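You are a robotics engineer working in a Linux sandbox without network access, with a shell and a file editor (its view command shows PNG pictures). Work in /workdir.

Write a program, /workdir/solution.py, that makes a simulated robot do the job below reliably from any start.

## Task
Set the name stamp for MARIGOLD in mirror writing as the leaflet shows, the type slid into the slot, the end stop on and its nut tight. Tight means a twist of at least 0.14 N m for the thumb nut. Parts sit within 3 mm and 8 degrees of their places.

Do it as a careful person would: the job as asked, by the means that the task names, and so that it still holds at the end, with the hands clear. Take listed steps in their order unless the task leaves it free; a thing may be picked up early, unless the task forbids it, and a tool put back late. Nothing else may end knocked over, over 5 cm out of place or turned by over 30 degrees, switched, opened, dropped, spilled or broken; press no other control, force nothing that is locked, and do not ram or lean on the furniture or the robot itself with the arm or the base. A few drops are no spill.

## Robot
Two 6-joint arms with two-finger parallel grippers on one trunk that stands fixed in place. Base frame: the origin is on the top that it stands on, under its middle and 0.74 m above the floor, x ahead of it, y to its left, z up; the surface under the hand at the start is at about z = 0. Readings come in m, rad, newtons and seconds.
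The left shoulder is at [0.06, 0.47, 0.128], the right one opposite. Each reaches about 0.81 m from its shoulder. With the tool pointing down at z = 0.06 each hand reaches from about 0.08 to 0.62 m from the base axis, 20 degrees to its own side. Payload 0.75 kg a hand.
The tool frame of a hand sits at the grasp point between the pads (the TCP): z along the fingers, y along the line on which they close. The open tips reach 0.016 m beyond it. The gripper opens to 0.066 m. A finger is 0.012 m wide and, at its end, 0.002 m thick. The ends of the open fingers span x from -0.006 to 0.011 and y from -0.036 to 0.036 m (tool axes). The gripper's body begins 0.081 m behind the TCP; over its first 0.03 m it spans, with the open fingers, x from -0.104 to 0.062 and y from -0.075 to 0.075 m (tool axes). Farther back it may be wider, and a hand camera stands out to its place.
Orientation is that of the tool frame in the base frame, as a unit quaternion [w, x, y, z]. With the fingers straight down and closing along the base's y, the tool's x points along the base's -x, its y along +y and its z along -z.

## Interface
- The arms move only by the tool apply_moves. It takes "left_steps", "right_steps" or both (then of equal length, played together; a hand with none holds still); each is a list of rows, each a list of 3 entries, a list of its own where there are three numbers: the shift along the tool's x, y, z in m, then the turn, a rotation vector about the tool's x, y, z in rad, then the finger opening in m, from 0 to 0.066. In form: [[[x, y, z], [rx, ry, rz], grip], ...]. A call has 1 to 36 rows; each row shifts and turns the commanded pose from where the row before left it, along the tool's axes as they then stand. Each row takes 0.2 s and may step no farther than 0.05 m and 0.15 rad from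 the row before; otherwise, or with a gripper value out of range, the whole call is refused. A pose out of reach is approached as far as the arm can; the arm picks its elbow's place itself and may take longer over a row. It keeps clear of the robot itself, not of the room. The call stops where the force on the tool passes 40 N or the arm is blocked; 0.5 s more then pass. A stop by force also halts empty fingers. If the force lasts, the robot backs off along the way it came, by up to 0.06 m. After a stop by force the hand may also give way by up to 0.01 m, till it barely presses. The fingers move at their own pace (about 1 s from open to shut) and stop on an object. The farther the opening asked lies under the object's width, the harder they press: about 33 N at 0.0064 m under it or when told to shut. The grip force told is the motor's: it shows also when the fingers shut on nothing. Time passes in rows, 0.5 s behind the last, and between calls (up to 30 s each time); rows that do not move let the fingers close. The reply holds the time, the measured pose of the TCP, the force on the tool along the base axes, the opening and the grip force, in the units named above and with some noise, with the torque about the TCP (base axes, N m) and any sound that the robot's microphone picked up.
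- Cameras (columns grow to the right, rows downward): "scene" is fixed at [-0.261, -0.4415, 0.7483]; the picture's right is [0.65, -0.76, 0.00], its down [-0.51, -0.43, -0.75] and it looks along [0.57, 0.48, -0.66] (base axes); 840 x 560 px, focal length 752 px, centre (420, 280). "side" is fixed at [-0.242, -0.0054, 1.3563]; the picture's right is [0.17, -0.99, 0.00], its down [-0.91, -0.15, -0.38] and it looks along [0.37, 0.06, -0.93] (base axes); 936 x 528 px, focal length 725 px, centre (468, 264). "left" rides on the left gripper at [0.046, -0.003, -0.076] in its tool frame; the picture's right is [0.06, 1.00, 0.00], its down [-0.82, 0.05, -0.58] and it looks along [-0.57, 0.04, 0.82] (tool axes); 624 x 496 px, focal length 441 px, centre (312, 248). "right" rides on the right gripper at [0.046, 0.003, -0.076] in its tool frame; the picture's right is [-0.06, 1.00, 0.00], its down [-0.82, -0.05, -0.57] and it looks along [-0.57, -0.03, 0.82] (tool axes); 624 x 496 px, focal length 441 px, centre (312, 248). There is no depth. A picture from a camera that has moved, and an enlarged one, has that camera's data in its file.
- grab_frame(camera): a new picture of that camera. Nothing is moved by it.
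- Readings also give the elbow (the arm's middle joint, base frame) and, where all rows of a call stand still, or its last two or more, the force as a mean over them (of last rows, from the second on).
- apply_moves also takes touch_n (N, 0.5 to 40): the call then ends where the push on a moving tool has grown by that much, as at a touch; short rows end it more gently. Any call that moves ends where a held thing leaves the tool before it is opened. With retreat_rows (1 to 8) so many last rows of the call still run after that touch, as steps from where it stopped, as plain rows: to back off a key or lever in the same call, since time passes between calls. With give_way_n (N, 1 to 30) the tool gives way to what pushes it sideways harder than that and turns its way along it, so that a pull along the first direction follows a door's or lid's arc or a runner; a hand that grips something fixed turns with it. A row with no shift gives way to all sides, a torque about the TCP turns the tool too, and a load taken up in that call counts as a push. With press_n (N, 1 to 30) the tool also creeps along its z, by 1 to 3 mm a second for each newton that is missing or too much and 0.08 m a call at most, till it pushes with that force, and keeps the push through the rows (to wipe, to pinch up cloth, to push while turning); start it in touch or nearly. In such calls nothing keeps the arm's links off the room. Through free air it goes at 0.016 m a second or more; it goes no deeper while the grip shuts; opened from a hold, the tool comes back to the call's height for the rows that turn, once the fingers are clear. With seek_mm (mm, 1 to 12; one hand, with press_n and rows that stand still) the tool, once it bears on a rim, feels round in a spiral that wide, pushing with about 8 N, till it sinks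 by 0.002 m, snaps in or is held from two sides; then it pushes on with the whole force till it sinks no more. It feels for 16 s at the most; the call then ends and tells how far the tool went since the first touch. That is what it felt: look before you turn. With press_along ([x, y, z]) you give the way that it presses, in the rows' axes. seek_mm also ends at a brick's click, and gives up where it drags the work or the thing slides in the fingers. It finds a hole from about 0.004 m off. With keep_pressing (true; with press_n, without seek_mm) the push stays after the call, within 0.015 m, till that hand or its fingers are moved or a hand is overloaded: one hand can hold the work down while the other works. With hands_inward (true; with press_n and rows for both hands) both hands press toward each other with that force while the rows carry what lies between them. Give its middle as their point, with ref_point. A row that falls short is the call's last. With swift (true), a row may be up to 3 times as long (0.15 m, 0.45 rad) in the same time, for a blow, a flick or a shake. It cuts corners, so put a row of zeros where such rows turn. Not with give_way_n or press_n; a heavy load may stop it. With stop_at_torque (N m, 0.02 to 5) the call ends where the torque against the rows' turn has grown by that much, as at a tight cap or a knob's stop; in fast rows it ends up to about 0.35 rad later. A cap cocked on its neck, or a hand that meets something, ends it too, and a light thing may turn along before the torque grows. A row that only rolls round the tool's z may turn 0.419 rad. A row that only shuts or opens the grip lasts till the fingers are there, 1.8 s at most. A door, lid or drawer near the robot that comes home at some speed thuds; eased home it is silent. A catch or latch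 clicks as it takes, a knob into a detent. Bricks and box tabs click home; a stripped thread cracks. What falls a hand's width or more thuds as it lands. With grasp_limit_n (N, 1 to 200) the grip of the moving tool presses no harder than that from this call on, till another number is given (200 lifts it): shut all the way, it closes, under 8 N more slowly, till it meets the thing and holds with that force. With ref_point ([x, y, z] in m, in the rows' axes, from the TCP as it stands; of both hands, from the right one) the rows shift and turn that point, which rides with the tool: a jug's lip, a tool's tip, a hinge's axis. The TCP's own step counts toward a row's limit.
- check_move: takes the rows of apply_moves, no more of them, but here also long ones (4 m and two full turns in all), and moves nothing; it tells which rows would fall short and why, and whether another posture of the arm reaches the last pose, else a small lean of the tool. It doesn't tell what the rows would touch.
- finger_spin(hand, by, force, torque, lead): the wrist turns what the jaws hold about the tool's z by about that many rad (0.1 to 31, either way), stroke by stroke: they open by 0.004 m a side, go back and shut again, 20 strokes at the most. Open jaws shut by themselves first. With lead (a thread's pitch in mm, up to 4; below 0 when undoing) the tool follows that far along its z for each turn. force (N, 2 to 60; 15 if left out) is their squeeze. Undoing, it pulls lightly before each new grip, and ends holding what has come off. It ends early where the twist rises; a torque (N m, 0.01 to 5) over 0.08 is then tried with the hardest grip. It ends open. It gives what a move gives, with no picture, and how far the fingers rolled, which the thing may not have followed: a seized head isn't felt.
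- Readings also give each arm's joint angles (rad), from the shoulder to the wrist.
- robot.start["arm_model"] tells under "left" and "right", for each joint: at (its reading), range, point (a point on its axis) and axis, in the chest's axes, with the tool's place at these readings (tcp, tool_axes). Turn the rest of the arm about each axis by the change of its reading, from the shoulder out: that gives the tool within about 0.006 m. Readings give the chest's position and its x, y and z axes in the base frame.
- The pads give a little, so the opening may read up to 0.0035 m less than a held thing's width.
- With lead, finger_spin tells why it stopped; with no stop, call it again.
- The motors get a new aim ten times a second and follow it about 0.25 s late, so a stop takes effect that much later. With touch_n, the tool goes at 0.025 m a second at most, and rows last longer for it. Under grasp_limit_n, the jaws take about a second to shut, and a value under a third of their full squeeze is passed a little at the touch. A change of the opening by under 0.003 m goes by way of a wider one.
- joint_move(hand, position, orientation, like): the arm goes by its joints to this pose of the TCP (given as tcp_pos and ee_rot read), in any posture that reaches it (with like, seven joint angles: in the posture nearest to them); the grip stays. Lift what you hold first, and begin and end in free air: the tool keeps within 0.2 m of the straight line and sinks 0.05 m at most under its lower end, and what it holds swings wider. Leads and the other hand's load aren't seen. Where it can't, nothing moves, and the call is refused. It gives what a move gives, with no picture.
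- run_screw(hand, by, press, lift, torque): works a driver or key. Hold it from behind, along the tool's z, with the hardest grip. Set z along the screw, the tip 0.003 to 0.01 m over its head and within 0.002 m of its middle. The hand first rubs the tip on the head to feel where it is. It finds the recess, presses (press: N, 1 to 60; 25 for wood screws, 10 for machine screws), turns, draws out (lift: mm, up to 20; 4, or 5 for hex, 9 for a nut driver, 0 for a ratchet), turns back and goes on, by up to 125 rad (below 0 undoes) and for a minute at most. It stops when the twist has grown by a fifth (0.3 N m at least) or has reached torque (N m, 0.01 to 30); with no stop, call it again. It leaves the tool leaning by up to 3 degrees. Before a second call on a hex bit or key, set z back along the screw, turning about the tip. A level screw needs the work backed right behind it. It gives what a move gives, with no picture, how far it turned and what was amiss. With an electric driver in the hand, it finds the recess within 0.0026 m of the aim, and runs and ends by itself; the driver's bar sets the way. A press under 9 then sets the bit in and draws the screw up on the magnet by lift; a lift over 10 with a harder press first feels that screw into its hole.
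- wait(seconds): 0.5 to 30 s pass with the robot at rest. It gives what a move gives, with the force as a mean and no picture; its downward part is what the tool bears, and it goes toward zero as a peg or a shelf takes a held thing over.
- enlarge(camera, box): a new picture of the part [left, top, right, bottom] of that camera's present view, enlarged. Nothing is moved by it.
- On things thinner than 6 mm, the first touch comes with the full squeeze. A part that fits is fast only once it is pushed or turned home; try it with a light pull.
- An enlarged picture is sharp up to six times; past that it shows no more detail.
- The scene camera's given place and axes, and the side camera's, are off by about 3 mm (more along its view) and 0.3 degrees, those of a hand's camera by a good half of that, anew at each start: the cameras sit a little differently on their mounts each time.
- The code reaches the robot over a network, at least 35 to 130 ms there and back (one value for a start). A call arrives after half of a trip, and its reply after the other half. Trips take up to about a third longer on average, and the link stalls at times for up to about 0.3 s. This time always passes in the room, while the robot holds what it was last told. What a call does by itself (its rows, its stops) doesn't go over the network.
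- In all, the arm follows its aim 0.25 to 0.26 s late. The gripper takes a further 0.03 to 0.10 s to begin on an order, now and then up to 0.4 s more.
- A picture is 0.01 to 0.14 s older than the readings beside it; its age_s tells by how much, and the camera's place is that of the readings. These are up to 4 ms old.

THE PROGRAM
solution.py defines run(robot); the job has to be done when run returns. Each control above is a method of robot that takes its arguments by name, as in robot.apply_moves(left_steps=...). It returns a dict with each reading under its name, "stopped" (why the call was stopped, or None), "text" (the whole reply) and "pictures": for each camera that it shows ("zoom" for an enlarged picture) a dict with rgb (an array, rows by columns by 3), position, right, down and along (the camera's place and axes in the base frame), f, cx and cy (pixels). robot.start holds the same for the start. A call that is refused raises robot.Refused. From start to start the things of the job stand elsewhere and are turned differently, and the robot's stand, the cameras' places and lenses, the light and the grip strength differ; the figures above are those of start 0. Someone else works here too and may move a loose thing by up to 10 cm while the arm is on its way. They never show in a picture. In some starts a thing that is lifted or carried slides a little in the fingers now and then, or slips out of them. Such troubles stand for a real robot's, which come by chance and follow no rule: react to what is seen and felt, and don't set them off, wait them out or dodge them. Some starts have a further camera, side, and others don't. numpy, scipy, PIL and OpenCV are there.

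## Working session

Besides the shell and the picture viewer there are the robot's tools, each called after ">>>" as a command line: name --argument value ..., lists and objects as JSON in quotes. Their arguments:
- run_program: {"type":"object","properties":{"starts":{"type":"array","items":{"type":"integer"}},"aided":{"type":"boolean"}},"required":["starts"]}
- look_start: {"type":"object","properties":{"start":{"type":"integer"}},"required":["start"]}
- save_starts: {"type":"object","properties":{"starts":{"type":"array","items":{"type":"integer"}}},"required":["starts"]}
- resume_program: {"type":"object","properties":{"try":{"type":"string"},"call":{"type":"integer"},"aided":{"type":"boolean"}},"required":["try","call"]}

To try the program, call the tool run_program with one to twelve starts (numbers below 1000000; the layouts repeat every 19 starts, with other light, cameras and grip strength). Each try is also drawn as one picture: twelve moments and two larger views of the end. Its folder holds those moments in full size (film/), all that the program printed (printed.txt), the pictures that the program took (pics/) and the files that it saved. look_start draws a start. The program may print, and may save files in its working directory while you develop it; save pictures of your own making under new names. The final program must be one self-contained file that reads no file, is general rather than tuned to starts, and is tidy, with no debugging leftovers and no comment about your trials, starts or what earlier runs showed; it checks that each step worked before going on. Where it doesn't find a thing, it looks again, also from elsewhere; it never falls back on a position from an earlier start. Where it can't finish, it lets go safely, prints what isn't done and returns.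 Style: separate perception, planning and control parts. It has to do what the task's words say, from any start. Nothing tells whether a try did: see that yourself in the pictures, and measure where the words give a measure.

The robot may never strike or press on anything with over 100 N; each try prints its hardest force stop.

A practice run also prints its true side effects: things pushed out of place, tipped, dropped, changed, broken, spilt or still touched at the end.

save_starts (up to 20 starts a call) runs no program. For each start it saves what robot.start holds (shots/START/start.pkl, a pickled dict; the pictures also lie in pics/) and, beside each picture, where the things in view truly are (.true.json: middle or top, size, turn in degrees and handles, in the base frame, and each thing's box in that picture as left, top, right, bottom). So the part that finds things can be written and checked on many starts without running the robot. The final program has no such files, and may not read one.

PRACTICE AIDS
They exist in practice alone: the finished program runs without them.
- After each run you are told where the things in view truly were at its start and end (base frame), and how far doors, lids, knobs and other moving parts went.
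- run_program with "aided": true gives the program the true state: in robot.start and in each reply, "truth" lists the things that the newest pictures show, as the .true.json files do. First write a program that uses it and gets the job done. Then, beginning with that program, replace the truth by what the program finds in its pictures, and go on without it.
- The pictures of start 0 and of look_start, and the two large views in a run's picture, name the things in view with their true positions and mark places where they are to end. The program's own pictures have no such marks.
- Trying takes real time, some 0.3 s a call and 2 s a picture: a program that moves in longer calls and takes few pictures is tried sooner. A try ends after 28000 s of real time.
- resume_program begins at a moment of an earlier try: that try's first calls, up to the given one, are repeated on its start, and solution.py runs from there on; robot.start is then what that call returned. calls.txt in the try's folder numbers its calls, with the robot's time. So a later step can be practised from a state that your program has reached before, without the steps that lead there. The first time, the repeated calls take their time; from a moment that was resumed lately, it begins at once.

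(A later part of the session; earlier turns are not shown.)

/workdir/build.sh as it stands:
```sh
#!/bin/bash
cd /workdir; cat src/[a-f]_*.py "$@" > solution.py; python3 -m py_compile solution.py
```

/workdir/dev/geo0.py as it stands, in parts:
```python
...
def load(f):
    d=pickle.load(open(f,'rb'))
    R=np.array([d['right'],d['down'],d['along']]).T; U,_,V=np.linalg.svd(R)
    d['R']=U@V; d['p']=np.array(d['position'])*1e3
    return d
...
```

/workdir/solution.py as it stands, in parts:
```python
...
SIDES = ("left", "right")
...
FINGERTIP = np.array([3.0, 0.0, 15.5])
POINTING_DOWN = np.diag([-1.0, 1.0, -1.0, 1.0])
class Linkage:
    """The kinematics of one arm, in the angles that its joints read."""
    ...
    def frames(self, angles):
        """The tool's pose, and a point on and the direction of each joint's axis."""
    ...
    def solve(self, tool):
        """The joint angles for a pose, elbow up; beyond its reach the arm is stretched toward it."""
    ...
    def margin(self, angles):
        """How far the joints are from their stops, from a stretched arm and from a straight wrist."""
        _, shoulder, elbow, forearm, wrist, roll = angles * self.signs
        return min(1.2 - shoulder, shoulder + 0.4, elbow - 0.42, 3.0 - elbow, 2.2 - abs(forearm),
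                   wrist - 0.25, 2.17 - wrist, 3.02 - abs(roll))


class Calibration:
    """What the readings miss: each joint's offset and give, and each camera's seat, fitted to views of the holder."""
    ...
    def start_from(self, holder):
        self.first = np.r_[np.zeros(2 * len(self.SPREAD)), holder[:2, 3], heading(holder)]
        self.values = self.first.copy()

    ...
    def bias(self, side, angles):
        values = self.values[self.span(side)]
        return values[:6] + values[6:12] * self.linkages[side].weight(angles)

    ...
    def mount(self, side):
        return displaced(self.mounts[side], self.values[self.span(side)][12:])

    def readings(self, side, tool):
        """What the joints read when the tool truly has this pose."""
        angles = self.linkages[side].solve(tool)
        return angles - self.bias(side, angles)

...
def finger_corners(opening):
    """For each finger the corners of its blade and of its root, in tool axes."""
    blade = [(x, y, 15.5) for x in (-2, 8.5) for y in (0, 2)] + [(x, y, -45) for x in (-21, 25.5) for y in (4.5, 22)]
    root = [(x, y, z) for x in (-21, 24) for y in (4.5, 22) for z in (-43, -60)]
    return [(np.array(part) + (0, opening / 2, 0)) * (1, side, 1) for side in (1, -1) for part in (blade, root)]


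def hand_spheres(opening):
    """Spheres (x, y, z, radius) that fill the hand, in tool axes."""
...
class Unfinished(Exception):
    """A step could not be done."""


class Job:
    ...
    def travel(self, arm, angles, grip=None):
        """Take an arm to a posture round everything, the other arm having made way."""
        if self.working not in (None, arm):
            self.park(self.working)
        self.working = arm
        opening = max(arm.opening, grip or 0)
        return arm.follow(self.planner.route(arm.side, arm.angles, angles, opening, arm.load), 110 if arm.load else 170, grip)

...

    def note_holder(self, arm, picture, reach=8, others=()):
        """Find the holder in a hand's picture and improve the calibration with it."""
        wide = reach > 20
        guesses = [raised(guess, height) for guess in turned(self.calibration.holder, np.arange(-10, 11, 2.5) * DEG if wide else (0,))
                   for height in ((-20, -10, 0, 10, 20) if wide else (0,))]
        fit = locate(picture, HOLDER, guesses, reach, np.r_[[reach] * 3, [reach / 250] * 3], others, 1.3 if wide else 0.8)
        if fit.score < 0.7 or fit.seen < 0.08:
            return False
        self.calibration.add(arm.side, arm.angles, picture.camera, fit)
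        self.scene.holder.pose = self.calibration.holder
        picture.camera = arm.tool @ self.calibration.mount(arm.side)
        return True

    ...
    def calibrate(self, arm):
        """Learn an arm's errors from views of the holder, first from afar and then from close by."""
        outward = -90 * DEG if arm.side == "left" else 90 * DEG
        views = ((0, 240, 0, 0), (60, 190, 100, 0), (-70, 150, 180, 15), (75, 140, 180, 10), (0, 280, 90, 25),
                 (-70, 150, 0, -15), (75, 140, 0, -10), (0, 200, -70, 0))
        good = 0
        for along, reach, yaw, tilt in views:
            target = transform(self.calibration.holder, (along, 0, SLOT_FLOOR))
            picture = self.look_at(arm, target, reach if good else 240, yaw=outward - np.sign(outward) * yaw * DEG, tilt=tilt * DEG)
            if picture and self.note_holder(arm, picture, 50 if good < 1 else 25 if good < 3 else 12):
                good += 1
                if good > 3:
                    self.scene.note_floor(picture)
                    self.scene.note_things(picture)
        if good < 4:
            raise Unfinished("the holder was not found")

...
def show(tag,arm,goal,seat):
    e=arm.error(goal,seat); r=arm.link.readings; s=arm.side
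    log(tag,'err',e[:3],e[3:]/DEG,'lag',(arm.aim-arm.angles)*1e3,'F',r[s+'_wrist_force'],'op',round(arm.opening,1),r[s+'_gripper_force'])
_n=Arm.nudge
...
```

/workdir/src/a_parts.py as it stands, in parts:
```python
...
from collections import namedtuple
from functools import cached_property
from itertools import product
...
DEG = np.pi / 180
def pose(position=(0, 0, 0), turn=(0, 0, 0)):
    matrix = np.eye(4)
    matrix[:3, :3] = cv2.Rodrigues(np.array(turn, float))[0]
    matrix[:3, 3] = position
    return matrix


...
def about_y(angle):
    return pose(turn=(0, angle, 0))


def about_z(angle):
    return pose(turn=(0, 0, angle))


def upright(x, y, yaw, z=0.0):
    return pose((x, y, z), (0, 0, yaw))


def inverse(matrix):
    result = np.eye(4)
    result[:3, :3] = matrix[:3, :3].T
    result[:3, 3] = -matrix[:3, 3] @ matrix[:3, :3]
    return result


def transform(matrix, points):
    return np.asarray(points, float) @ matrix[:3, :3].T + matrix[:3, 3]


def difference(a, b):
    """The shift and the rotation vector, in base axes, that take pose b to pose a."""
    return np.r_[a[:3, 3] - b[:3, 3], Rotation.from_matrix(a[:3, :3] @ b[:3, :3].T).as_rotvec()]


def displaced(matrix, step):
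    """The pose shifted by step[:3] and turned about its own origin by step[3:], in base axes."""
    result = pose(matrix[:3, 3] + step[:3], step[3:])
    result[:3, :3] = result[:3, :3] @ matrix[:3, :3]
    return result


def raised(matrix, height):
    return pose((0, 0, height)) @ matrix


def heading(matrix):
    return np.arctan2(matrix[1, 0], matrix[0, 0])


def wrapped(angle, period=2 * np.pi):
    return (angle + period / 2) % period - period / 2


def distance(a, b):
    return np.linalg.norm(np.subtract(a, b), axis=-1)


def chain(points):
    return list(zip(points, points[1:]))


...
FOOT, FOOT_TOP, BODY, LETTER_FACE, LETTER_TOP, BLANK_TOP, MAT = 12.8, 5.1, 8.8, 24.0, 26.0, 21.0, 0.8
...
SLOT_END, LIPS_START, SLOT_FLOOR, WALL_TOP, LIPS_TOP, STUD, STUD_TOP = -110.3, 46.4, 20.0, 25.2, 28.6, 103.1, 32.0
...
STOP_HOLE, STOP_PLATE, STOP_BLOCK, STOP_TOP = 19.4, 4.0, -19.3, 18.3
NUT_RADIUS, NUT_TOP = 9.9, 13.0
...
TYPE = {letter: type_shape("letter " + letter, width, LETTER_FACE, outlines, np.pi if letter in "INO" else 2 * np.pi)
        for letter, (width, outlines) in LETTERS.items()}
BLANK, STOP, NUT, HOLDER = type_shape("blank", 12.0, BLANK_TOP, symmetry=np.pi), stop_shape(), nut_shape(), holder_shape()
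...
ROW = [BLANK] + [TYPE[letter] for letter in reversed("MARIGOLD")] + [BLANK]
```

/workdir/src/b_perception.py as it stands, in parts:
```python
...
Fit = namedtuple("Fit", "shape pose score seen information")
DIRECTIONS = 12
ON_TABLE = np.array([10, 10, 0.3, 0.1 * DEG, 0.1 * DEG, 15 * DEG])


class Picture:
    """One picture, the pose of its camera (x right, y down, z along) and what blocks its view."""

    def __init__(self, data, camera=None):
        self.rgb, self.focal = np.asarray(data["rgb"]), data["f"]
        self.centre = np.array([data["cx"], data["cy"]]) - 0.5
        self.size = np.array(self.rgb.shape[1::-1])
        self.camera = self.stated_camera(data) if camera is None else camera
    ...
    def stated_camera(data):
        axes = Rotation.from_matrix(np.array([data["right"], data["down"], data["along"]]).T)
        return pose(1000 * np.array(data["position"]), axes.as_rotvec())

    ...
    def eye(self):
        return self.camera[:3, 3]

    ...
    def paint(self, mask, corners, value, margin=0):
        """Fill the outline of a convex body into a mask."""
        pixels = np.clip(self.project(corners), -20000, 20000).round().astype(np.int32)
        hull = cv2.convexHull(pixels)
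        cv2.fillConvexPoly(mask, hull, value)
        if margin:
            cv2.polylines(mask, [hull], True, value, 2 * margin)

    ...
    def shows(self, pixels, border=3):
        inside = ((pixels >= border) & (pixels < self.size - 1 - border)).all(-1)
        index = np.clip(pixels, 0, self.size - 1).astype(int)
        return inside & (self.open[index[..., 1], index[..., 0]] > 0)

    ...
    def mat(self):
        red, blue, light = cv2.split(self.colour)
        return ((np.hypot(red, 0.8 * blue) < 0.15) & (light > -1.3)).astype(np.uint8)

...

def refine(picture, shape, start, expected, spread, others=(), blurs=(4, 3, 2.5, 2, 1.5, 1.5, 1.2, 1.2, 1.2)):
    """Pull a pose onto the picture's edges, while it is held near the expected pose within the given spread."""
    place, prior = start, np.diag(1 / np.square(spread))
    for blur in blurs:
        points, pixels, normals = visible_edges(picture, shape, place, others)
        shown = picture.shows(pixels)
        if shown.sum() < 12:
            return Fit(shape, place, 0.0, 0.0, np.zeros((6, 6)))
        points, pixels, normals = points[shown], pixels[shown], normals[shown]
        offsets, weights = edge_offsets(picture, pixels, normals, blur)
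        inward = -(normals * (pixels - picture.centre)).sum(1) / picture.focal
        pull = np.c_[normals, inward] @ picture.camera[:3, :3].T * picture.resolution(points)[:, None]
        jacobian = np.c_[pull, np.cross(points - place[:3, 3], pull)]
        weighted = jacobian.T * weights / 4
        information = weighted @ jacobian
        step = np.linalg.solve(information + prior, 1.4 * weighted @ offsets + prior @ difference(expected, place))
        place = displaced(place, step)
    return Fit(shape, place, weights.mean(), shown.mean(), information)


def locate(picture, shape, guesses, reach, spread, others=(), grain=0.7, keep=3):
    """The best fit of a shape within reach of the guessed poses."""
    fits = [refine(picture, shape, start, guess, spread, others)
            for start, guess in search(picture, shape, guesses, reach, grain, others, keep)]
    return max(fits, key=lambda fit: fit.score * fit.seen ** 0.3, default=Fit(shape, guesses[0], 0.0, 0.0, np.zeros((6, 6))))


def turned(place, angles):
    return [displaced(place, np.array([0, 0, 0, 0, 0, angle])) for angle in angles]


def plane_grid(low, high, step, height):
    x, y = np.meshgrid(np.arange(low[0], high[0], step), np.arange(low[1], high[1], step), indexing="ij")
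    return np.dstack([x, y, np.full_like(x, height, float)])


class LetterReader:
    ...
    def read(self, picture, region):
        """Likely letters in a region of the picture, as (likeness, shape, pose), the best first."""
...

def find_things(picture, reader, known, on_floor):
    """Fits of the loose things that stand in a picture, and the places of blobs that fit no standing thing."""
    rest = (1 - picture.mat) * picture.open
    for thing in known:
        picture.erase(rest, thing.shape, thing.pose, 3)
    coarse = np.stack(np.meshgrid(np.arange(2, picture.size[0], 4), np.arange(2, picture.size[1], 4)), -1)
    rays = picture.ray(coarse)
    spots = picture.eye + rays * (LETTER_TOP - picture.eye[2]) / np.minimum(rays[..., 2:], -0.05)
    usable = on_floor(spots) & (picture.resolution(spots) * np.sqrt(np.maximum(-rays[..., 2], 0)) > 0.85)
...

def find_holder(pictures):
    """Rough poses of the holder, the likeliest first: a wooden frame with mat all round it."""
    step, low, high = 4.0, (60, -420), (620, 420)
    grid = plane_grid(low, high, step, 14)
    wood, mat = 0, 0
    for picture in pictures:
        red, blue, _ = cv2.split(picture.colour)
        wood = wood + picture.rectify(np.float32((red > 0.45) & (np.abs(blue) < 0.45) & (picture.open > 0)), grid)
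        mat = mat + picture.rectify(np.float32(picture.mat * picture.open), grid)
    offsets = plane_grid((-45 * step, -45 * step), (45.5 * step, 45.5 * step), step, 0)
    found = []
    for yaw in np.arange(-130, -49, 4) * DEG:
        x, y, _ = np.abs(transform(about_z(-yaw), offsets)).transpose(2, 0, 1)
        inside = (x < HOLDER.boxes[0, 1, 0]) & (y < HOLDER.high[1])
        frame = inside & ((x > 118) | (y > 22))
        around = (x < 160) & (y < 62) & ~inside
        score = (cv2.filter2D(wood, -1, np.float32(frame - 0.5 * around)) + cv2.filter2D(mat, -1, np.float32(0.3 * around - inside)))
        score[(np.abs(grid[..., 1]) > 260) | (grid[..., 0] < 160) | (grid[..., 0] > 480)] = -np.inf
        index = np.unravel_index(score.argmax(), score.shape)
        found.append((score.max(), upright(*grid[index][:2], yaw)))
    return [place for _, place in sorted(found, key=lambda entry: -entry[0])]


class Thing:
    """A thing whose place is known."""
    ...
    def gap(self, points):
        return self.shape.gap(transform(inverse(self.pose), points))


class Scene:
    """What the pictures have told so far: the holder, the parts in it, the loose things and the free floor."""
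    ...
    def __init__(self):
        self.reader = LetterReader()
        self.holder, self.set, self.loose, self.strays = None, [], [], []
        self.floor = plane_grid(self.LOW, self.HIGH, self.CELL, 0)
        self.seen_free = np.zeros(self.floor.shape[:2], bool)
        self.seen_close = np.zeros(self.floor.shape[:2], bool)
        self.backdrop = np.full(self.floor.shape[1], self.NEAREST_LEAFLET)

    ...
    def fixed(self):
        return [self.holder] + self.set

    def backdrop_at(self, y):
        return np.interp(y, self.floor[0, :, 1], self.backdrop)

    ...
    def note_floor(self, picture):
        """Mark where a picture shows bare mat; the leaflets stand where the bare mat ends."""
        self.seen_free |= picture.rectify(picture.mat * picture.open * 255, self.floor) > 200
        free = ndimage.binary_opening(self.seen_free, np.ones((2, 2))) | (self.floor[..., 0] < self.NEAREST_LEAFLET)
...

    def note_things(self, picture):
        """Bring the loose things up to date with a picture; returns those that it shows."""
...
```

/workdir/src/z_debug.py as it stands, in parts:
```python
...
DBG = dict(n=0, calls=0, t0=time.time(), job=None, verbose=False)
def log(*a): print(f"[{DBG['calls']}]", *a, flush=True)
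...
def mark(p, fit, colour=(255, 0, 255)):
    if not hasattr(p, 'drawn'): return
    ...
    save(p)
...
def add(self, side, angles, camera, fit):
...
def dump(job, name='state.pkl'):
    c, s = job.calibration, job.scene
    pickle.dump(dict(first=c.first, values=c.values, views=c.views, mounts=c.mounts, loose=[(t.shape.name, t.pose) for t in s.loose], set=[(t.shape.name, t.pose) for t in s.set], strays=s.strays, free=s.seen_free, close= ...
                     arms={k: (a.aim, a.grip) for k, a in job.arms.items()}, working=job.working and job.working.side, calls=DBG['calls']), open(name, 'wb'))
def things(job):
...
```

```bash
cd /workdir && python3 - <<'EOF'
import re
p='src/b_perception.py'; s=open(p).read()
s=s.replace('''DIRECTIONS = 12
ON_TABLE = np.array([10, 10, 0.3, 0.1 * DEG, 0.1 * DEG, 15 * DEG])
''','''DIRECTIONS = 12


def belief(shifts, degrees, frame=np.eye(4)):
    """How firmly a pose is expected, from its spread along and about the axes of a frame."""
    axes = np.kron(np.eye(2), frame[:3, :3])
    return axes @ np.diag(1 / np.square(np.r_[shifts, np.multiply(degrees, DEG)])) @ axes.T


ON_TABLE = belief((10, 10, 0.3), (0.1, 0.1, 15))
''')
s=s.replace('''def refine(picture, shape, start, expected, spread, others=(), blurs=(4, 3, 2.5, 2, 1.5, 1.5, 1.2, 1.2, 1.2)):
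    """Pull a pose onto the picture's edges, while it is held near the expected pose within the given spread."""
    place, prior = start, np.diag(1 / np.square(spread))
''','''def refine(picture, shape, start, expected, prior, others=(), blurs=(4, 3, 2.5, 2, 1.5, 1.5, 1.2, 1.2, 1.2)):
    """Pull a pose onto the picture's edges, while the prior holds it near the expected pose."""
    place = start
''')
s=s.replace('def locate(picture, shape, guesses, reach, spread, others=(), grain=0.7, keep=3):','def locate(picture, shape, guesses, reach, prior, others=(), grain=0.7, keep=3):')
s=s.replace('fits = [refine(picture, shape, start, guess, spread, others)','fits = [refine(picture, shape, start, guess, prior, others)')
open(p,'w').write(s)
EOF
cat > src/d_planning.py <<'EOF'


# ======================================================================================
# Planning
# ======================================================================================

Grasp = namedtuple("Grasp", "hold width crosswise cost")
Pick = namedtuple("Pick", "thing side grasp opening goal cost")
Load = namedtuple("Load", "shape seat width")
APPROACH, LIFT, RELEASE = 45.0, 42.0, 11.0
ENTRY, UNDER_LIPS, OVERSHOOT = 72.0, 28.0, 8.0


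def pointing(yaw, tilt):
    """The tool pointing down, its camera away from the yaw direction, then leant toward its camera by tilt."""
    return about_z(yaw) @ POINTING_DOWN @ about_y(tilt)


def in_slot(along, height=0.0):
    return pose((along, 0, SLOT_FLOOR + height))


def grasps(shape, tilts):
    """Ways to hold a shape, with the tool's pose given in the shape's frame."""
    if shape is NUT:
        sides = [(yaw, 2 * NUT_RADIUS, (0, 0, 4.5), False) for yaw in range(0, 360, 20)]
    elif shape is STOP:
        sides = [(yaw, 2 * FOOT, (-26, 0, 9.5), False) for yaw in (0, 180)]
        sides += [(yaw, STOP_BLOCK + 34, (-26.5, 0, 9.5), True) for yaw in (90, 270)]
    else:
        sides = [(yaw, 2 * BODY, (shift, 0, 12.5), False) for yaw in (0, 180) for shift in (0, 2.5, -2.5)]
        sides += [(yaw, shape.width, (0, 0, 12.5), True) for yaw in (90, 270)]
    tip = FINGERTIP * (0, 1, 1) if shape is NUT else FINGERTIP
    return [Grasp(pose(point) @ pointing(yaw * DEG, tilt * DEG) @ pose(-tip), width, crosswise, 0.2 * (0 < abs(point[0]) < 5))
            for yaw, width, point, crosswise in sides for tilt in tilts]


def overhang(shape, hold):
    """How far the fingers stand out over a piece's front face (-x), below the top of its neighbour."""
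    blade = transform(hold, finger_corners(0)[0][::2])
    fronts = [np.interp(LETTER_FACE, edge[:, 2], edge[:, 0]) for edge in (blade[::2], blade[1::2])]
    return -min(*fronts, *blade[:2, 0]) - shape.width / 2


class Planner:
    """Chooses grasps, views and routes that the arms reach and that touch nothing."""

    def __init__(self, scene, calibration):
        self.scene, self.calibration = scene, calibration

    def posture(self, side, tool, margin=0.0):
        """The joint readings for a tool pose, or None where the arm can't take it."""
        angles = self.calibration.readings(side, tool)
        return angles if self.calibration.linkages[side].margin(angles) >= margin else None

    def clearance(self, side, angles, opening, load=None, ignore=()):
        """The least room between the arm, with what it holds, and everything round it."""
        linkage = self.calibration.linkages[side]
        tool, joints, _ = linkage.frames(angles + self.calibration.bias(side, angles))
        spheres = hand_spheres(opening)
        points = [transform(tool, spheres[:, :3]), np.linspace(joints[3], joints[2], 6)[1:]]
        radii = [spheres[:, 3], np.full(5, 36)]
        if load:
            points.append(transform(tool @ load.seat, load.shape.corners))
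            radii.append(np.zeros(len(load.shape.corners)))
        points, radii = np.vstack(points), np.concatenate(radii)
        x, y, z = points.T
        leaflet = np.min([self.scene.backdrop_at(y + shift * (radii + 10)) for shift in (-1, 0, 1)], axis=0)
        gaps = [np.where(radii > 5, z, z + 10), leaflet + self.scene.LEAFLET_LEAN * z - x, np.hypot(x, y) - 24]
        gaps += [np.maximum(np.hypot(x - stand_x, y - stand_y) - radius, z - 1.2 * radius) for stand_x, stand_y, radius in Scene.STANDS]
        least = (np.min(gaps, axis=0) - radii).min()
        low = z - radii < 75
        if low.any():
            points, radii = points[low], radii[low]
            for thing in self.scene.fixed + self.scene.loose:
                if thing not in ignore and distance(thing.middle, tool[:3, 3]) < 200 + thing.shape.size[0] / 2:
                    least = min(least, (thing.gap(points) - radii).min())
        return least

    def room(self, side, tools, opening, ignore=(), margin=0.04):
        """The least clearance over some tool poses; none at all where one is out of reach."""
        postures = [self.posture(side, tool, margin) for tool in tools]
        if any(angles is None for angles in postures) or np.ptp(postures, axis=0).max() > 2:
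            return -np.inf
        return min(self.clearance(side, angles, opening, ignore=ignore) for angles in postures)

    def route(self, side, start, goal, opening, load=None):
        """Postures to pass on the way from one posture to another: as low a way as is clear."""
        linkage = self.calibration.linkages[side]
        needed = min(16, *(self.clearance(side, angles, opening, load) - 1 for angles in (start, goal)))
        ends = [linkage.tool(angles) for angles in (start, goal)]
        best, most = [goal], -np.inf
        for detour, height in product((False, True), (0, 20, 45, 80, 130)):
            level = min(end[2, 3] for end in ends) + height
            stops = [linkage.solve(raised(end, max(0, level - end[2, 3]))) for end in ends]
            if detour:
                middle = linkage.solve(pose((250, 0.45 * linkage.shoulder[1], level + 30)) @ pointing(0, 0))
                stops.insert(1, np.r_[middle[:5], (start[5] + goal[5]) / 2])
            stops = [start] + [stop for stop in stops if linkage.margin(stop) > -0.05] + [goal]
            least = np.inf
            for a, b in chain(stops):
                steps = int(distance(linkage.tool(a)[:3, 3], linkage.tool(b)[:3, 3]) / 15 + np.abs(a - b).max() / 0.15) + 1
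                for angles in np.linspace(a, b, steps + 1)[1:]:
                    least = min(least, self.clearance(side, angles, opening, load))
                    if least < min(most, needed):
                        break
            if least >= needed:
                return stops[1:]
            if least > most:
                best, most = stops[1:], least
        return best

    def view(self, side, now, target, reach, yaw=None, tilt=10 * DEG, row=-0.3):
        """A posture from which the hand's camera sees a target, reach away, above the fingertips in its picture."""
        sight = transform(self.calibration.mount(side), reach * np.array([0, np.sin(row), np.cos(row)]))
        options = []
        for turn, lean in product(np.arange(0, 360, 15) * DEG, np.arange(-30, 46, 7.5) * DEG):
            angles = self.posture(side, pose(target) @ pointing(turn, lean) @ pose(-sight), 0.05)
            if angles is not None:
                away = 0.15 * np.abs(angles - now).max() if yaw is None else abs(wrapped(turn - yaw))
                options.append((away + abs(lean - tilt), angles))
        options.sort(key=lambda option: option[0])
        return next((angles for _, angles in options if self.clearance(side, angles, 66) > 22), None)

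    # ---- what it costs to take a thing with a grasp, and to set it at a goal with it

    def taking(self, side, thing, grasp):
        """How awkward it is to take a thing so, and the opening to come with."""
        tool = thing.pose @ grasp.hold
        way = [tool, tool @ pose((0, 0, -APPROACH / 2)), tool @ pose((0, 0, -APPROACH)), raised(tool, LIFT)]
        ignore = self.scene.fixed if thing in self.scene.set else [thing]
        for spare in (24, 17, 11) if tool[2, 2] < -0.6 else ():
            room = self.room(side, way, grasp.width + spare, ignore)
            if room > spare / 3:
                return (24 - spare) / 8 + max(0, 12 - room) / 6 + (np.arccos(-tool[2, 2]) / (25 * DEG)) ** 2, grasp.width + spare
        return np.inf, None

    def slide_end(self, side, hold, start, end):
        """How far toward the end the arm can slide a piece that it holds so."""
        reached = start
        for along in np.linspace(start, end, 8):
            if self.room(side, [self.scene.holder.pose @ in_slot(along) @ hold], 2 * BODY + RELEASE, self.scene.fixed) < 5:
                break
            reached = along
        return reached

    def sliding(self, side, grasp, goal, shape, start, home):
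        hold = goal @ grasp.hold
        reached = start if grasp.crosswise else self.slide_end(side, hold, start, home - OVERSHOOT)
        if reached > home - 1:
            return 2.0 if reached < min(start - 20, UNDER_LIPS) else np.inf
        return 0.4 * max(0, overhang(shape, hold)) if self.scene.set else 0.0

    def lowering(self, side, grasp, place, ignore=()):
        tool = place @ grasp.hold
        room = self.room(side, [tool, raised(tool, LIFT)], grasp.width + RELEASE, ignore)
        return max(0, 12 - room) / 6 if room > 3 and tool[2, 2] < -0.6 else np.inf

    def entering(self, side, grasp, goal, shape, home):
        cost = self.lowering(side, grasp, self.scene.holder.pose @ in_slot(ENTRY) @ goal, self.scene.fixed)
        return cost + self.sliding(side, grasp, goal, shape, ENTRY, home) if np.isfinite(cost) else cost

    def free_spots(self, shape, ignore=()):
        """Places on the mat between the arms that have room round them, the best first."""
        spots = plane_grid((110, -200), (300, 201), 20, 0).reshape(-1, 3)
        room = np.min([thing.gap(spots) for thing in self.scene.fixed + self.scene.loose if thing not in ignore], axis=0)
        merit = np.minimum(room - shape.size[0] / 2, 45) - 0.1 * distance(spots, (190, 0, 0))
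        chosen = []
        for spot in spots[np.argsort(-merit)]:
            if len(chosen) < 4 and all(distance(spot, other) > 60 for other in chosen):
                chosen.append(spot)
        return chosen

    def best_pick(self, things, tilts, goals, setting, avoid=()):
        """The cheapest way to take one of the things and to set it at one of the goals (pose, cost), or None."""
        options = []
        for thing, side in product(things, SIDES):
            for grasp in grasps(thing.shape, tilts):
                cost, opening = self.taking(side, thing, grasp)
                cost += grasp.cost + 2 * sum(side == other.side and np.allclose(grasp.hold, other.grasp.hold, atol=0.2) for other in avoid)
                options += [Pick(thing, side, grasp, opening, goal, cost + extra) for goal, extra in goals if opening]
        best = None
        for pick in sorted(options, key=lambda option: option.cost):
            if best and pick.cost >= best.cost:
                break
            cost = pick.cost + setting(pick.side, pick.grasp, pick.goal)
            if cost < (best.cost if best else np.inf):
                best = pick._replace(cost=cost)
        return best
EOF
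cat > src/e_control.py <<'EOF'

# ======================================================================================
# Control
# ======================================================================================

JOINT_READINGS = [0, 1, 3, 4, 5, 6]


class Mishap(Exception):
    """A move was stopped, or the hand lost what it held."""


class Link:
    """The robot's calls, with the newest readings kept."""

    def __init__(self, robot):
        self.robot, self.readings = robot, dict(robot.start)

    def call(self, name, **arguments):
        try:
            reply = getattr(self.robot, name)(**arguments)
        except self.robot.Refused as refusal:
            raise Mishap(str(refusal)) from refusal
        self.readings.update({key: value for key, value in reply.items() if key.startswith(SIDES)})
        return reply

    def angles(self, side):
        return np.array(self.readings[side + "_joint angles"])[JOINT_READINGS]

    def frame(self, camera):
        return self.call("grab_frame", camera=camera)["pictures"][camera]


class Stiction:
    """How far each joint rests behind its aim: a sag under its load, and friction against its last move."""

    TYPICAL = np.array([[0, 0, 3, 0], [0, -2.2, 8, 0.8], [0, -2.2, 5, 0.5], [0, 0, 3, 0], [0, 0, 3, 0], [0, 0, 3, 0]]) / 1000
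    SPREAD = np.array([[1, 0, 2, 0], [4, 1, 3, 0.6], [4, 1.5, 3, 0.8], [1, 4, 2, 1], [1, 4, 2, 1], [1, 0, 2, 0]]) / 1000
    NOISE = 0.003

    def __init__(self, linkage):
        self.linkage, self.values = linkage, self.TYPICAL.copy()
        self.covariance = np.array([np.diag(row ** 2) for row in self.SPREAD])

    def terms(self, angles, way):
        weight = self.linkage.weight(angles)
        return np.c_[np.ones(6), weight, way * np.ones(6), way * np.abs(weight)]

    def lag(self, angles, way):
        """Aim minus angle for joints that last moved in these ways (-1 to 1)."""
        return (self.terms(angles, way) * self.values).sum(1)

    def way(self, angles, aim):
        middle = self.lag(angles, 0)
        return np.clip((aim - angles - middle) / np.maximum(self.lag(angles, 1) - middle, 0.001), -1, 1)

    def learn(self, angles, way, aim):
        surprise = np.clip(aim - angles - self.lag(angles, way), -0.015, 0.015)
        for joint, terms in enumerate(self.terms(angles, way)):
            if way[joint]:
                spread = self.covariance[joint] @ terms
                gain = spread / (terms @ spread + self.NOISE ** 2)
                self.values[joint] += gain * surprise[joint]
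                self.covariance[joint] -= np.outer(gain, spread)


class Arm:
    """Moves one arm. Its joints stick, so each is aimed past its goal by the lag that it shows."""

    EASE = np.array([0.004, 0.004, 0.005, 0.012, 0.012, 0.012])

    def __init__(self, link, side, calibration):
        self.link, self.side, self.calibration = link, side, calibration
        self.linkage = calibration.linkages[side]
        self.stiction = Stiction(self.linkage)
        self.aim, self.grip, self.load = self.angles, min(self.opening, 66.0), None

    @property
    def angles(self):
        return self.link.angles(self.side)

    @property
    def tool(self):
        return self.calibration.tool(self.side, self.angles)

    @property
    def opening(self):
        return 1000 * self.link.readings[self.side + "_opening"]

    @property
    def holding(self):
        return self.load is not None and self.opening > self.load.width - 4.5

    @property
    def slack_aim(self):
        """The aim at which the arm stays where it is and pushes on nothing."""
        return self.angles + self.stiction.lag(self.angles, 0)

    def look(self):
        data = self.link.frame(self.side)
        tool = self.tool
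        picture = Picture(data, tool @ self.calibration.mount(self.side))
        for corners in finger_corners(self.opening):
            picture.paint(picture.open, transform(tool, corners), 0, 7)
        return picture

    def swing(self, aim):
        """Aim the joints at a posture; unlike rows, this doesn't depend on where they were aimed before."""
        tool = self.linkage.tool(aim)
        x, y, z, w = Rotation.from_matrix(tool[:3, :3]).as_quat().tolist()
        self.link.call("joint_move", hand=self.side, position=(tool[:3, 3] / 1000).tolist(), orientation=[w, x, y, z],
                       like=np.insert(aim, 2, 0).tolist())
        self.aim = aim

    def play(self, aims, grip=None):
        """Send a row for each of the aims."""
        self.grip = self.grip if grip is None else float(np.clip(grip, 0, 66))
        steps = []
        for start, end in chain([self.aim] + list(aims)):
            count = 1
            while True:
                tools = [self.linkage.tool(aim) for aim in np.linspace(start, end, count + 1)]
                parts = np.array([difference(inverse(a) @ b, np.eye(4)) for a, b in chain(tools)])
                if distance(parts[:, :3], 0).max() < 49 and distance(parts[:, 3:], 0).max() < 0.148:
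                    break
                count += 1
            steps += zip(parts, np.linspace(start, end, count + 1)[1:])
        for first in range(0, len(steps), 36):
            batch = steps[first:first + 36]
            rows = [[(step[:3] / 1000).tolist(), step[3:].tolist(), self.grip / 1000] for step, _ in batch]
            stopped = self.link.call("apply_moves", **{self.side + "_steps": rows})["stopped"]
            self.aim = batch[-1][1]
            if stopped:
                self.swing(self.slack_aim)
                raise Mishap(stopped)
            if self.load and not self.holding:
                raise Mishap("the hand is empty")

    def follow(self, postures, speed, grip=None, free=False):
        """Pass through the postures at up to speed (mm a second), gently at both ends; free moves teach the lags."""
        postures = np.array([self.angles] + list(postures))
        dense = np.vstack([postures[:1]] + [np.linspace(a, b, 2 + int(np.abs(a - b).max() / 0.05))[1:] for a, b in chain(postures)])
        steps = np.array([difference(b, a) for a, b in chain([self.linkage.tool(angles) for angles in dense])])
        effort = np.maximum(distance(steps[:, :3], 0) / (0.2 * speed), distance(steps[:, 3:], 0) / 0.12)
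        marks = np.r_[0, np.cumsum(effort + 1e-9)]
        count = int(np.ceil(marks[-1])) + 2
        paces = np.minimum(1, np.minimum(np.arange(count) + 1, count - np.arange(count)) / 2.5)
        path = np.array([np.interp(np.cumsum(paces) / paces.sum() * marks[-1], marks, column) for column in dense.T]).T
        way, run, aims = self.stiction.way(postures[0], self.aim), np.zeros(6), []
        for before, angles in chain(np.vstack([postures[:1], path])):
            moved = angles - before
            way = way + np.minimum(1, np.abs(moved) / 0.001) * (np.sign(moved) - way)
            run = np.where(run * moved < 0, 0, run) + moved
            aims.append(angles + self.stiction.lag(angles, way))
        self.play(aims + aims[-1:], grip)
        if free:
            self.stiction.learn(self.angles, np.sign(run) * (np.abs(run) > 0.015), self.aim)

    def glide(self, tool, speed=50, grip=None, free=False):
        """Move the tool along a straight line to a pose."""
        start = self.tool
        step = difference(tool, start)
        shares = np.linspace(0, 1, 2 + int(np.linalg.norm(step[:3]) / 10))[1:]
        postures = [self.calibration.readings(self.side, displaced(start, share * step)) for share in shares]
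        self.follow(np.unwrap([self.angles] + postures, axis=0)[1:], speed, grip, free)

    def rise(self, height):
        self.glide(raised(self.tool, height), free=True)

    def nudge(self, error, point, tolerance):
        """One small correction of a point that rides with the tool, made mostly with the light wrist joints."""
        angles = self.angles
        jacobian = self.linkage.jacobian(angles + self.calibration.bias(self.side, angles), point) / tolerance[:, None]
        change = np.linalg.solve(jacobian.T @ jacobian + np.diag(0.25 / self.EASE ** 2), jacobian.T @ (error / tolerance))
        way = np.sign(change)
        aim = way * np.maximum(way * (self.aim + 0.8 * change), way * (angles + change + self.stiction.lag(angles, 0.7 * way)))
        aim = np.where(np.abs(change) < 0.0008, self.aim, aim)
        low, high = (angles + self.stiction.lag(angles, sign) + sign * (0.015 + np.abs(change)) for sign in (-1, 1))
        self.play([np.clip(aim, low, high)] * 2)

    def settle(self, goal, seat, shifts, degrees, tries=10):
        """Bring the frame that sits so on the tool to the goal, within the tolerances in each base axis."""
        tolerance = np.r_[shifts, np.multiply(degrees, DEG)]
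        for attempt in range(tries + 1):
            error = difference(goal, self.tool @ seat)
            if (np.abs(error) <= tolerance).all() or attempt == tries:
                return np.abs(error / tolerance).max()
            self.nudge(error, (self.tool @ seat)[:3, 3], tolerance)

    def set_grip(self, grip):
        self.play([self.aim], grip)

    def slacken(self):
        self.play([self.slack_aim] * 2)

    def release(self):
        """Let go of what the hand holds and lift the hand off it."""
        self.load = None
        self.slacken()
        self.set_grip(self.opening + RELEASE)
        self.rise(LIFT)
EOF
cat > src/f_job.py <<'EOF'


# ======================================================================================
# The job
# ======================================================================================

class Unfinished(Exception):
    """A step could not be done."""


class Workshop:
    """Both arms at the table: getting about, looking, and taking and setting down loose things."""

    def __init__(self, robot):
        self.link, self.scene = Link(robot), Scene()
        linkages = {side: Linkage(side) for side in SIDES}
        mounts = {side: inverse(linkages[side].tool(self.link.angles(side))) @ Picture.stated_camera(robot.start["pictures"][side])
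                  for side in SIDES}
        self.fixed_cameras = [name for name in robot.start["pictures"] if name not in SIDES]
        self.calibration = Calibration(linkages, mounts, upright(330, 0, -90 * DEG))
        self.scene.holder = Thing(HOLDER, self.calibration.holder)
        self.planner = Planner(self.scene, self.calibration)
        self.arms = {side: Arm(self.link, side, self.calibration) for side in SIDES}
        self.working, self.last_seen, self.failed_picks = None, None, []

    # ---- getting about

    def rest_posture(self, side):
        linkage = self.calibration.linkages[side]
        return linkage.solve(pose((320, 0.8 * linkage.shoulder[1], 230)) @ pointing(0, 0))

    def travel(self, arm, angles, grip=None):
        """Take an arm to a posture round everything, the other arm having made way."""
        if self.working not in (None, arm):
            self.park(self.working)
        self.working = arm
        opening = max(arm.opening, grip or 0)
        arm.follow(self.planner.route(arm.side, arm.angles, angles, opening, arm.load), 110 if arm.load else 170, grip, free=True)

    def move(self, arm, tool, grip=None):
        self.travel(arm, self.calibration.readings(arm.side, tool), grip)

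    def park(self, arm):
        self.travel(arm, self.rest_posture(arm.side))
        self.working = None

    # ---- looking

    def note_holder(self, arm, picture, reach):
        """Find the holder in a hand's picture and improve the calibration with it."""
        wide = reach > 20
        guesses = [raised(guess, height) for guess in turned(self.calibration.holder, np.arange(-10, 11, 2.5) * DEG if wide else (0,))
                   for height in ((-20, -10, 0, 10, 20) if wide else (0,))]
        fit = locate(picture, HOLDER, guesses, reach, belief([reach] * 3, [reach / 4.4] * 3), self.scene.set, 1.3 if wide else 0.8)
        if fit.score < 0.7 or fit.seen < 0.08:
            return False
        self.calibration.add(arm.side, arm.angles, picture.camera, fit)
        self.scene.holder.pose = self.calibration.holder
        picture.camera = arm.tool @ self.calibration.mount(arm.side)
        return True

    def look_at(self, arm, target, reach, **manner):
        angles = self.planner.view(arm.side, arm.angles, target, reach, **manner)
        if angles is None:
            return None
        self.travel(arm, angles, 66)
        return arm.look()

    def calibrate(self, arm):
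        """Learn an arm's errors from views of the holder, first from afar and then from close by."""
        outward = -90 * DEG if arm.side == "left" else 90 * DEG
        views = ((0, 240, 0, 0), (60, 190, 100, 0), (-70, 150, 180, 15), (75, 140, 180, 10), (0, 280, 90, 25),
                 (-70, 150, 0, -15), (75, 140, 0, -10), (0, 200, -70, 0))
        good = 0
        for along, reach, yaw, tilt in views:
            target = transform(self.calibration.holder, (along, 0, SLOT_FLOOR))
            picture = self.look_at(arm, target, reach if good else 240, yaw=outward - np.sign(outward) * yaw * DEG, tilt=tilt * DEG)
            if picture and self.note_holder(arm, picture, 50 if good < 1 else 25 if good < 3 else 12):
                good += 1
                if good > 3:
                    self.scene.note_floor(picture)
                    self.scene.note_things(picture)
        if good < 4:
            raise Unfinished("the holder was not found")

    def inspect(self, arm, x, y, reach=290, **manner):
        picture = self.look_at(arm, np.array([x, y, 10]), reach, tilt=20 * DEG, row=-0.2, **manner)
        if picture:
            self.note_holder(arm, picture, 6)
            self.scene.note_floor(picture)
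            self.scene.note_things(picture)
        return picture

    def survey_spots(self, arm):
        sign = 1 if arm.side == "left" else -1
        return [(x, sign * y) for x, y in ((430, 90), (380, 270), (230, 260), (100, 230), (110, 70), (240, 80))]

    def prepare(self):
        for arm in self.arms.values():
            arm.swing(self.rest_posture(arm.side))
        pictures = [Picture(self.link.frame(name)) for name in self.fixed_cameras]
        for picture in pictures:
            self.scene.note_floor(picture)
        self.calibration.start_from(find_holder(pictures)[0])
        self.scene.holder.pose = self.calibration.holder
        for arm in self.arms.values():
            self.calibrate(arm)
            for spot in self.survey_spots(arm):
                self.inspect(arm, *spot)

    def find(self, shape):
        """The loose things of a shape; where none is known, it is looked for near its last place and then all over."""
        looks = [(arm, spot, {}) for arm in self.arms.values() for spot in self.survey_spots(arm)]
        if self.last_seen:
            arm, place = self.last_seen
            looks = [(arm, place[:2, 3], dict(reach=260, yaw=yaw * DEG)) for yaw in (0, 120, 240)] + looks
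        for arm, spot, manner in looks:
            if any(thing.shape is shape for thing in self.scene.loose):
                break
            self.inspect(arm, *spot, **manner)
        things = [thing for thing in self.scene.loose if thing.shape is shape]
        if not things:
            raise Unfinished(f"the {shape.name} was not found")
        return things

    def holder_in(self, picture, others=()):
        """The holder's pose as a close picture shows it; this takes up what the calibration misses there."""
        expected = self.scene.holder.pose
        fit = locate(picture, HOLDER, [expected], 3, belief([1.5] * 3, [0.4] * 3), self.scene.set + list(others), 0.5)
        return fit.pose if fit.score > 0.7 else expected

    def note_load(self, arm, picture, others=()):
        """Measure how the held thing sits between the fingers."""
        shape, seat, _ = arm.load
        tool = arm.tool
        guesses = [tool @ pose(FINGERTIP, (0, pitch * DEG, 0)) @ pose(-FINGERTIP) @ seat for pitch in range(-24, 25, 4)]
        prior = belief((4, 2, 3), (1.5, 3, 1.5), tool)
        fit = locate(picture, shape, guesses, 7, prior, others, 0.4, keep=4)
        same = refine(picture, shape, tool @ seat, tool @ seat, prior, others)
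        fit = same if same.score > fit.score - 0.03 else fit
        if fit.score < 0.62:
            raise Mishap(f"the {shape.name} is not seen in the hand")
        arm.load = arm.load._replace(seat=inverse(tool) @ fit.pose)
        return Thing(shape, fit.pose, 1)

    # ---- taking and setting down

    def take(self, pick):
        """Grip a loose thing and lift it; false where it isn't there any more or the grip fails."""
        arm, thing, hold = self.arms[pick.side], pick.thing, pick.grasp.hold
        self.last_seen = arm, thing.pose
        self.move(arm, thing.pose @ hold @ pose((0, 0, -APPROACH)), pick.opening)
        picture = arm.look()
        fit = locate(picture, thing.shape, [thing.pose], 9, belief((8, 8, 1), (0.3, 0.3, 5)), self.scene.fixed)
        if fit.score < 0.72:
            self.scene.loose.remove(thing)
            return False
        thing.pose = fit.pose
        if not self.grip(arm, thing, pick.grasp):
            self.failed_picks.append(pick)
            return False
        self.scene.loose.remove(thing)
        arm.rise(LIFT)
        return True

    def grip(self, arm, thing, grasp, others=()):
        """From above a thing, go down round it and shut the fingers; where that fails, come up again."""
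        shape, place, seat = thing.shape, thing.pose, inverse(grasp.hold)
        arm.glide(place @ grasp.hold @ pose((0, 0, -17)), free=True)
        for back in (17, 0):
            fit = locate(arm.look(), shape, [place], 4, belief((3, 3, 1), (0.5, 0.5, 3)), others, 0.5)
            if fit.score < 0.65:
                break
            place = fit.pose
            if back:
                arm.glide(place @ grasp.hold, 25)
            else:
                arm.settle(place, seat, (0.6, 0.6, 1.2) if shape is NUT else (1, 1, 1.2), (1.2, 1.2, 1.5), 6)
                seat = inverse(arm.tool) @ place
                arm.set_grip(0)
                if -3 < arm.opening - grasp.width < 1.2:
                    arm.load = Load(shape, seat, grasp.width)
                    self.note_load(arm, arm.look(), others)
                    return True
                arm.set_grip(grasp.width + 16)
        arm.rise(LIFT)
        return False

    def put_down(self, arm, place):
        """Set what the hand holds on the mat."""
        shape = arm.load.shape
        self.move(arm, raised(place, LIFT) @ inverse(arm.load.seat))
        self.note_load(arm, arm.look())
        arm.glide(raised(place, 5) @ inverse(arm.load.seat), free=True)
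        arm.glide(raised(place, -1.5) @ inverse(arm.load.seat), 15)
        arm.release()
        self.last_seen = arm, place
        self.scene.loose.append(Thing(shape, place))

    def ferry_goals(self, shape, ignore=()):
        yaw = heading(self.scene.holder.pose)
        return [(upright(*spot[:2], yaw + turn), 0.3 * rank + 0.5 * abs(wrapped(turn, max(shape.symmetry, np.pi))))
                for rank, spot in enumerate(self.planner.free_spots(shape, ignore)) for turn in np.arange(-150, 181, 30) * DEG]

    def fetch(self, shape, tilts, goals, setting):
        """Take a thing so that it can be set at one of the goals; where it lies badly, it is first moved."""
        for _ in range(10):
            things = self.find(shape)
            pick = self.planner.best_pick(things, tilts, goals, setting, self.failed_picks)
            ferry = None if pick and pick.cost < 3.5 else self.planner.best_pick(
                things, range(-45, 46, 5), self.ferry_goals(shape, things), self.planner.lowering, self.failed_picks)
            if ferry and (not pick or ferry.cost + 3 < pick.cost):
                if self.take(ferry):
                    self.put_down(self.arms[ferry.side], ferry.goal)
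            elif not pick:
                break
            elif self.take(pick):
                return self.arms[pick.side], pick.goal
        raise Unfinished(f"the {shape.name} could not be taken")

    def recover(self):
        """After a mishap: get the hand up and empty."""
        arm = self.working
        if arm.load and not arm.holding:
            self.last_seen, arm.load = (arm, arm.tool @ arm.load.seat), None
        arm.rise(25)
        if arm.load:
            grasp = Grasp(inverse(arm.load.seat), arm.load.width, False, 0)
            goals = self.ferry_goals(arm.load.shape)
            self.put_down(arm, min(goals, key=lambda goal: goal[1] + self.planner.lowering(arm.side, grasp, goal[0]))[0])


class Stamp(Workshop):
    """The steps of the leaflet."""

    def persist(self, step, *arguments):
        """Repeat a step, clearing up after each mishap, till it tells that it is done."""
        troubled = False
        for _ in range(12):
            try:
                if troubled:
                    self.recover()
                troubled = False
                if step(*arguments):
                    self.failed_picks = []
                    return
            except Mishap:
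                troubled = True
        raise Unfinished("it failed again and again")

    def sight(self, arm, others=()):
        """From one picture: how the held thing sits in the hand, and the holder's pose."""
        picture = arm.look()
        held = self.note_load(arm, picture, others)
        return self.holder_in(picture, [held])

    def lower_into(self, arm, place, hover, point=(0, 0, 0), tolerance=0.5):
        """Lower the held thing to its place in the holder's frame, a point of it lined up from the hover height on."""
        self.move(arm, self.scene.holder.pose @ raised(place, hover + 20) @ inverse(arm.load.seat))
        for _ in range(4):
            holder = self.sight(arm)
            arm.glide(holder @ raised(place, hover + 3) @ inverse(arm.load.seat), 30, free=True)
            for _ in range(3):
                holder = self.sight(arm)
                goal, seat = holder @ raised(place, hover) @ pose(point), arm.load.seat @ pose(point)
                if distance(goal[:2, 3], (arm.tool @ seat)[:2, 3]) < tolerance and distance(difference(goal, arm.tool @ seat)[3:], 0) < 1.5 * DEG:
                    break
                arm.settle(goal, seat, (0.7 * tolerance, 0.7 * tolerance, 2), (0.8, 0.8, 0.8))
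            arm.glide(holder @ raised(place, -2) @ inverse(arm.load.seat), 12)
            holder = self.sight(arm, [Thing(HOLDER, holder)])
            error = difference(inverse(holder) @ arm.tool @ arm.load.seat, place)
            if error[2] < 2.2 and distance(error[3:5], 0) < 4 * DEG:
                return holder
            arm.rise(hover + 12)
        raise Mishap(f"the {arm.load.shape.name} doesn't go down into the holder")

    def slide(self, arm, holder, home):
        """Slide the held piece toward its home, let go, and note where it then stands."""
        shape, seat, _ = arm.load
        now = inverse(holder) @ arm.tool @ seat
        facing = about_z(np.pi * round(heading(now) / np.pi))
        hold = facing @ inverse(seat)
        end = self.planner.slide_end(arm.side, hold, now[0, 3], home - OVERSHOOT)
        with suppress(Mishap):
            for along, speed in ((max(now[0, 3] - 40, end), 20), (min(max(now[0, 3] - 40, end), end + 20), 45), (end, 15)):
                arm.glide(holder @ in_slot(along, -1.5) @ hold, speed)
        along = (inverse(holder) @ arm.tool @ seat)[0, 3]
        arm.release()
        self.scene.set.append(Thing(shape, self.scene.holder.pose @ in_slot(along) @ facing))
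        self.note_last(arm, arm.look())

    def note_last(self, arm, picture):
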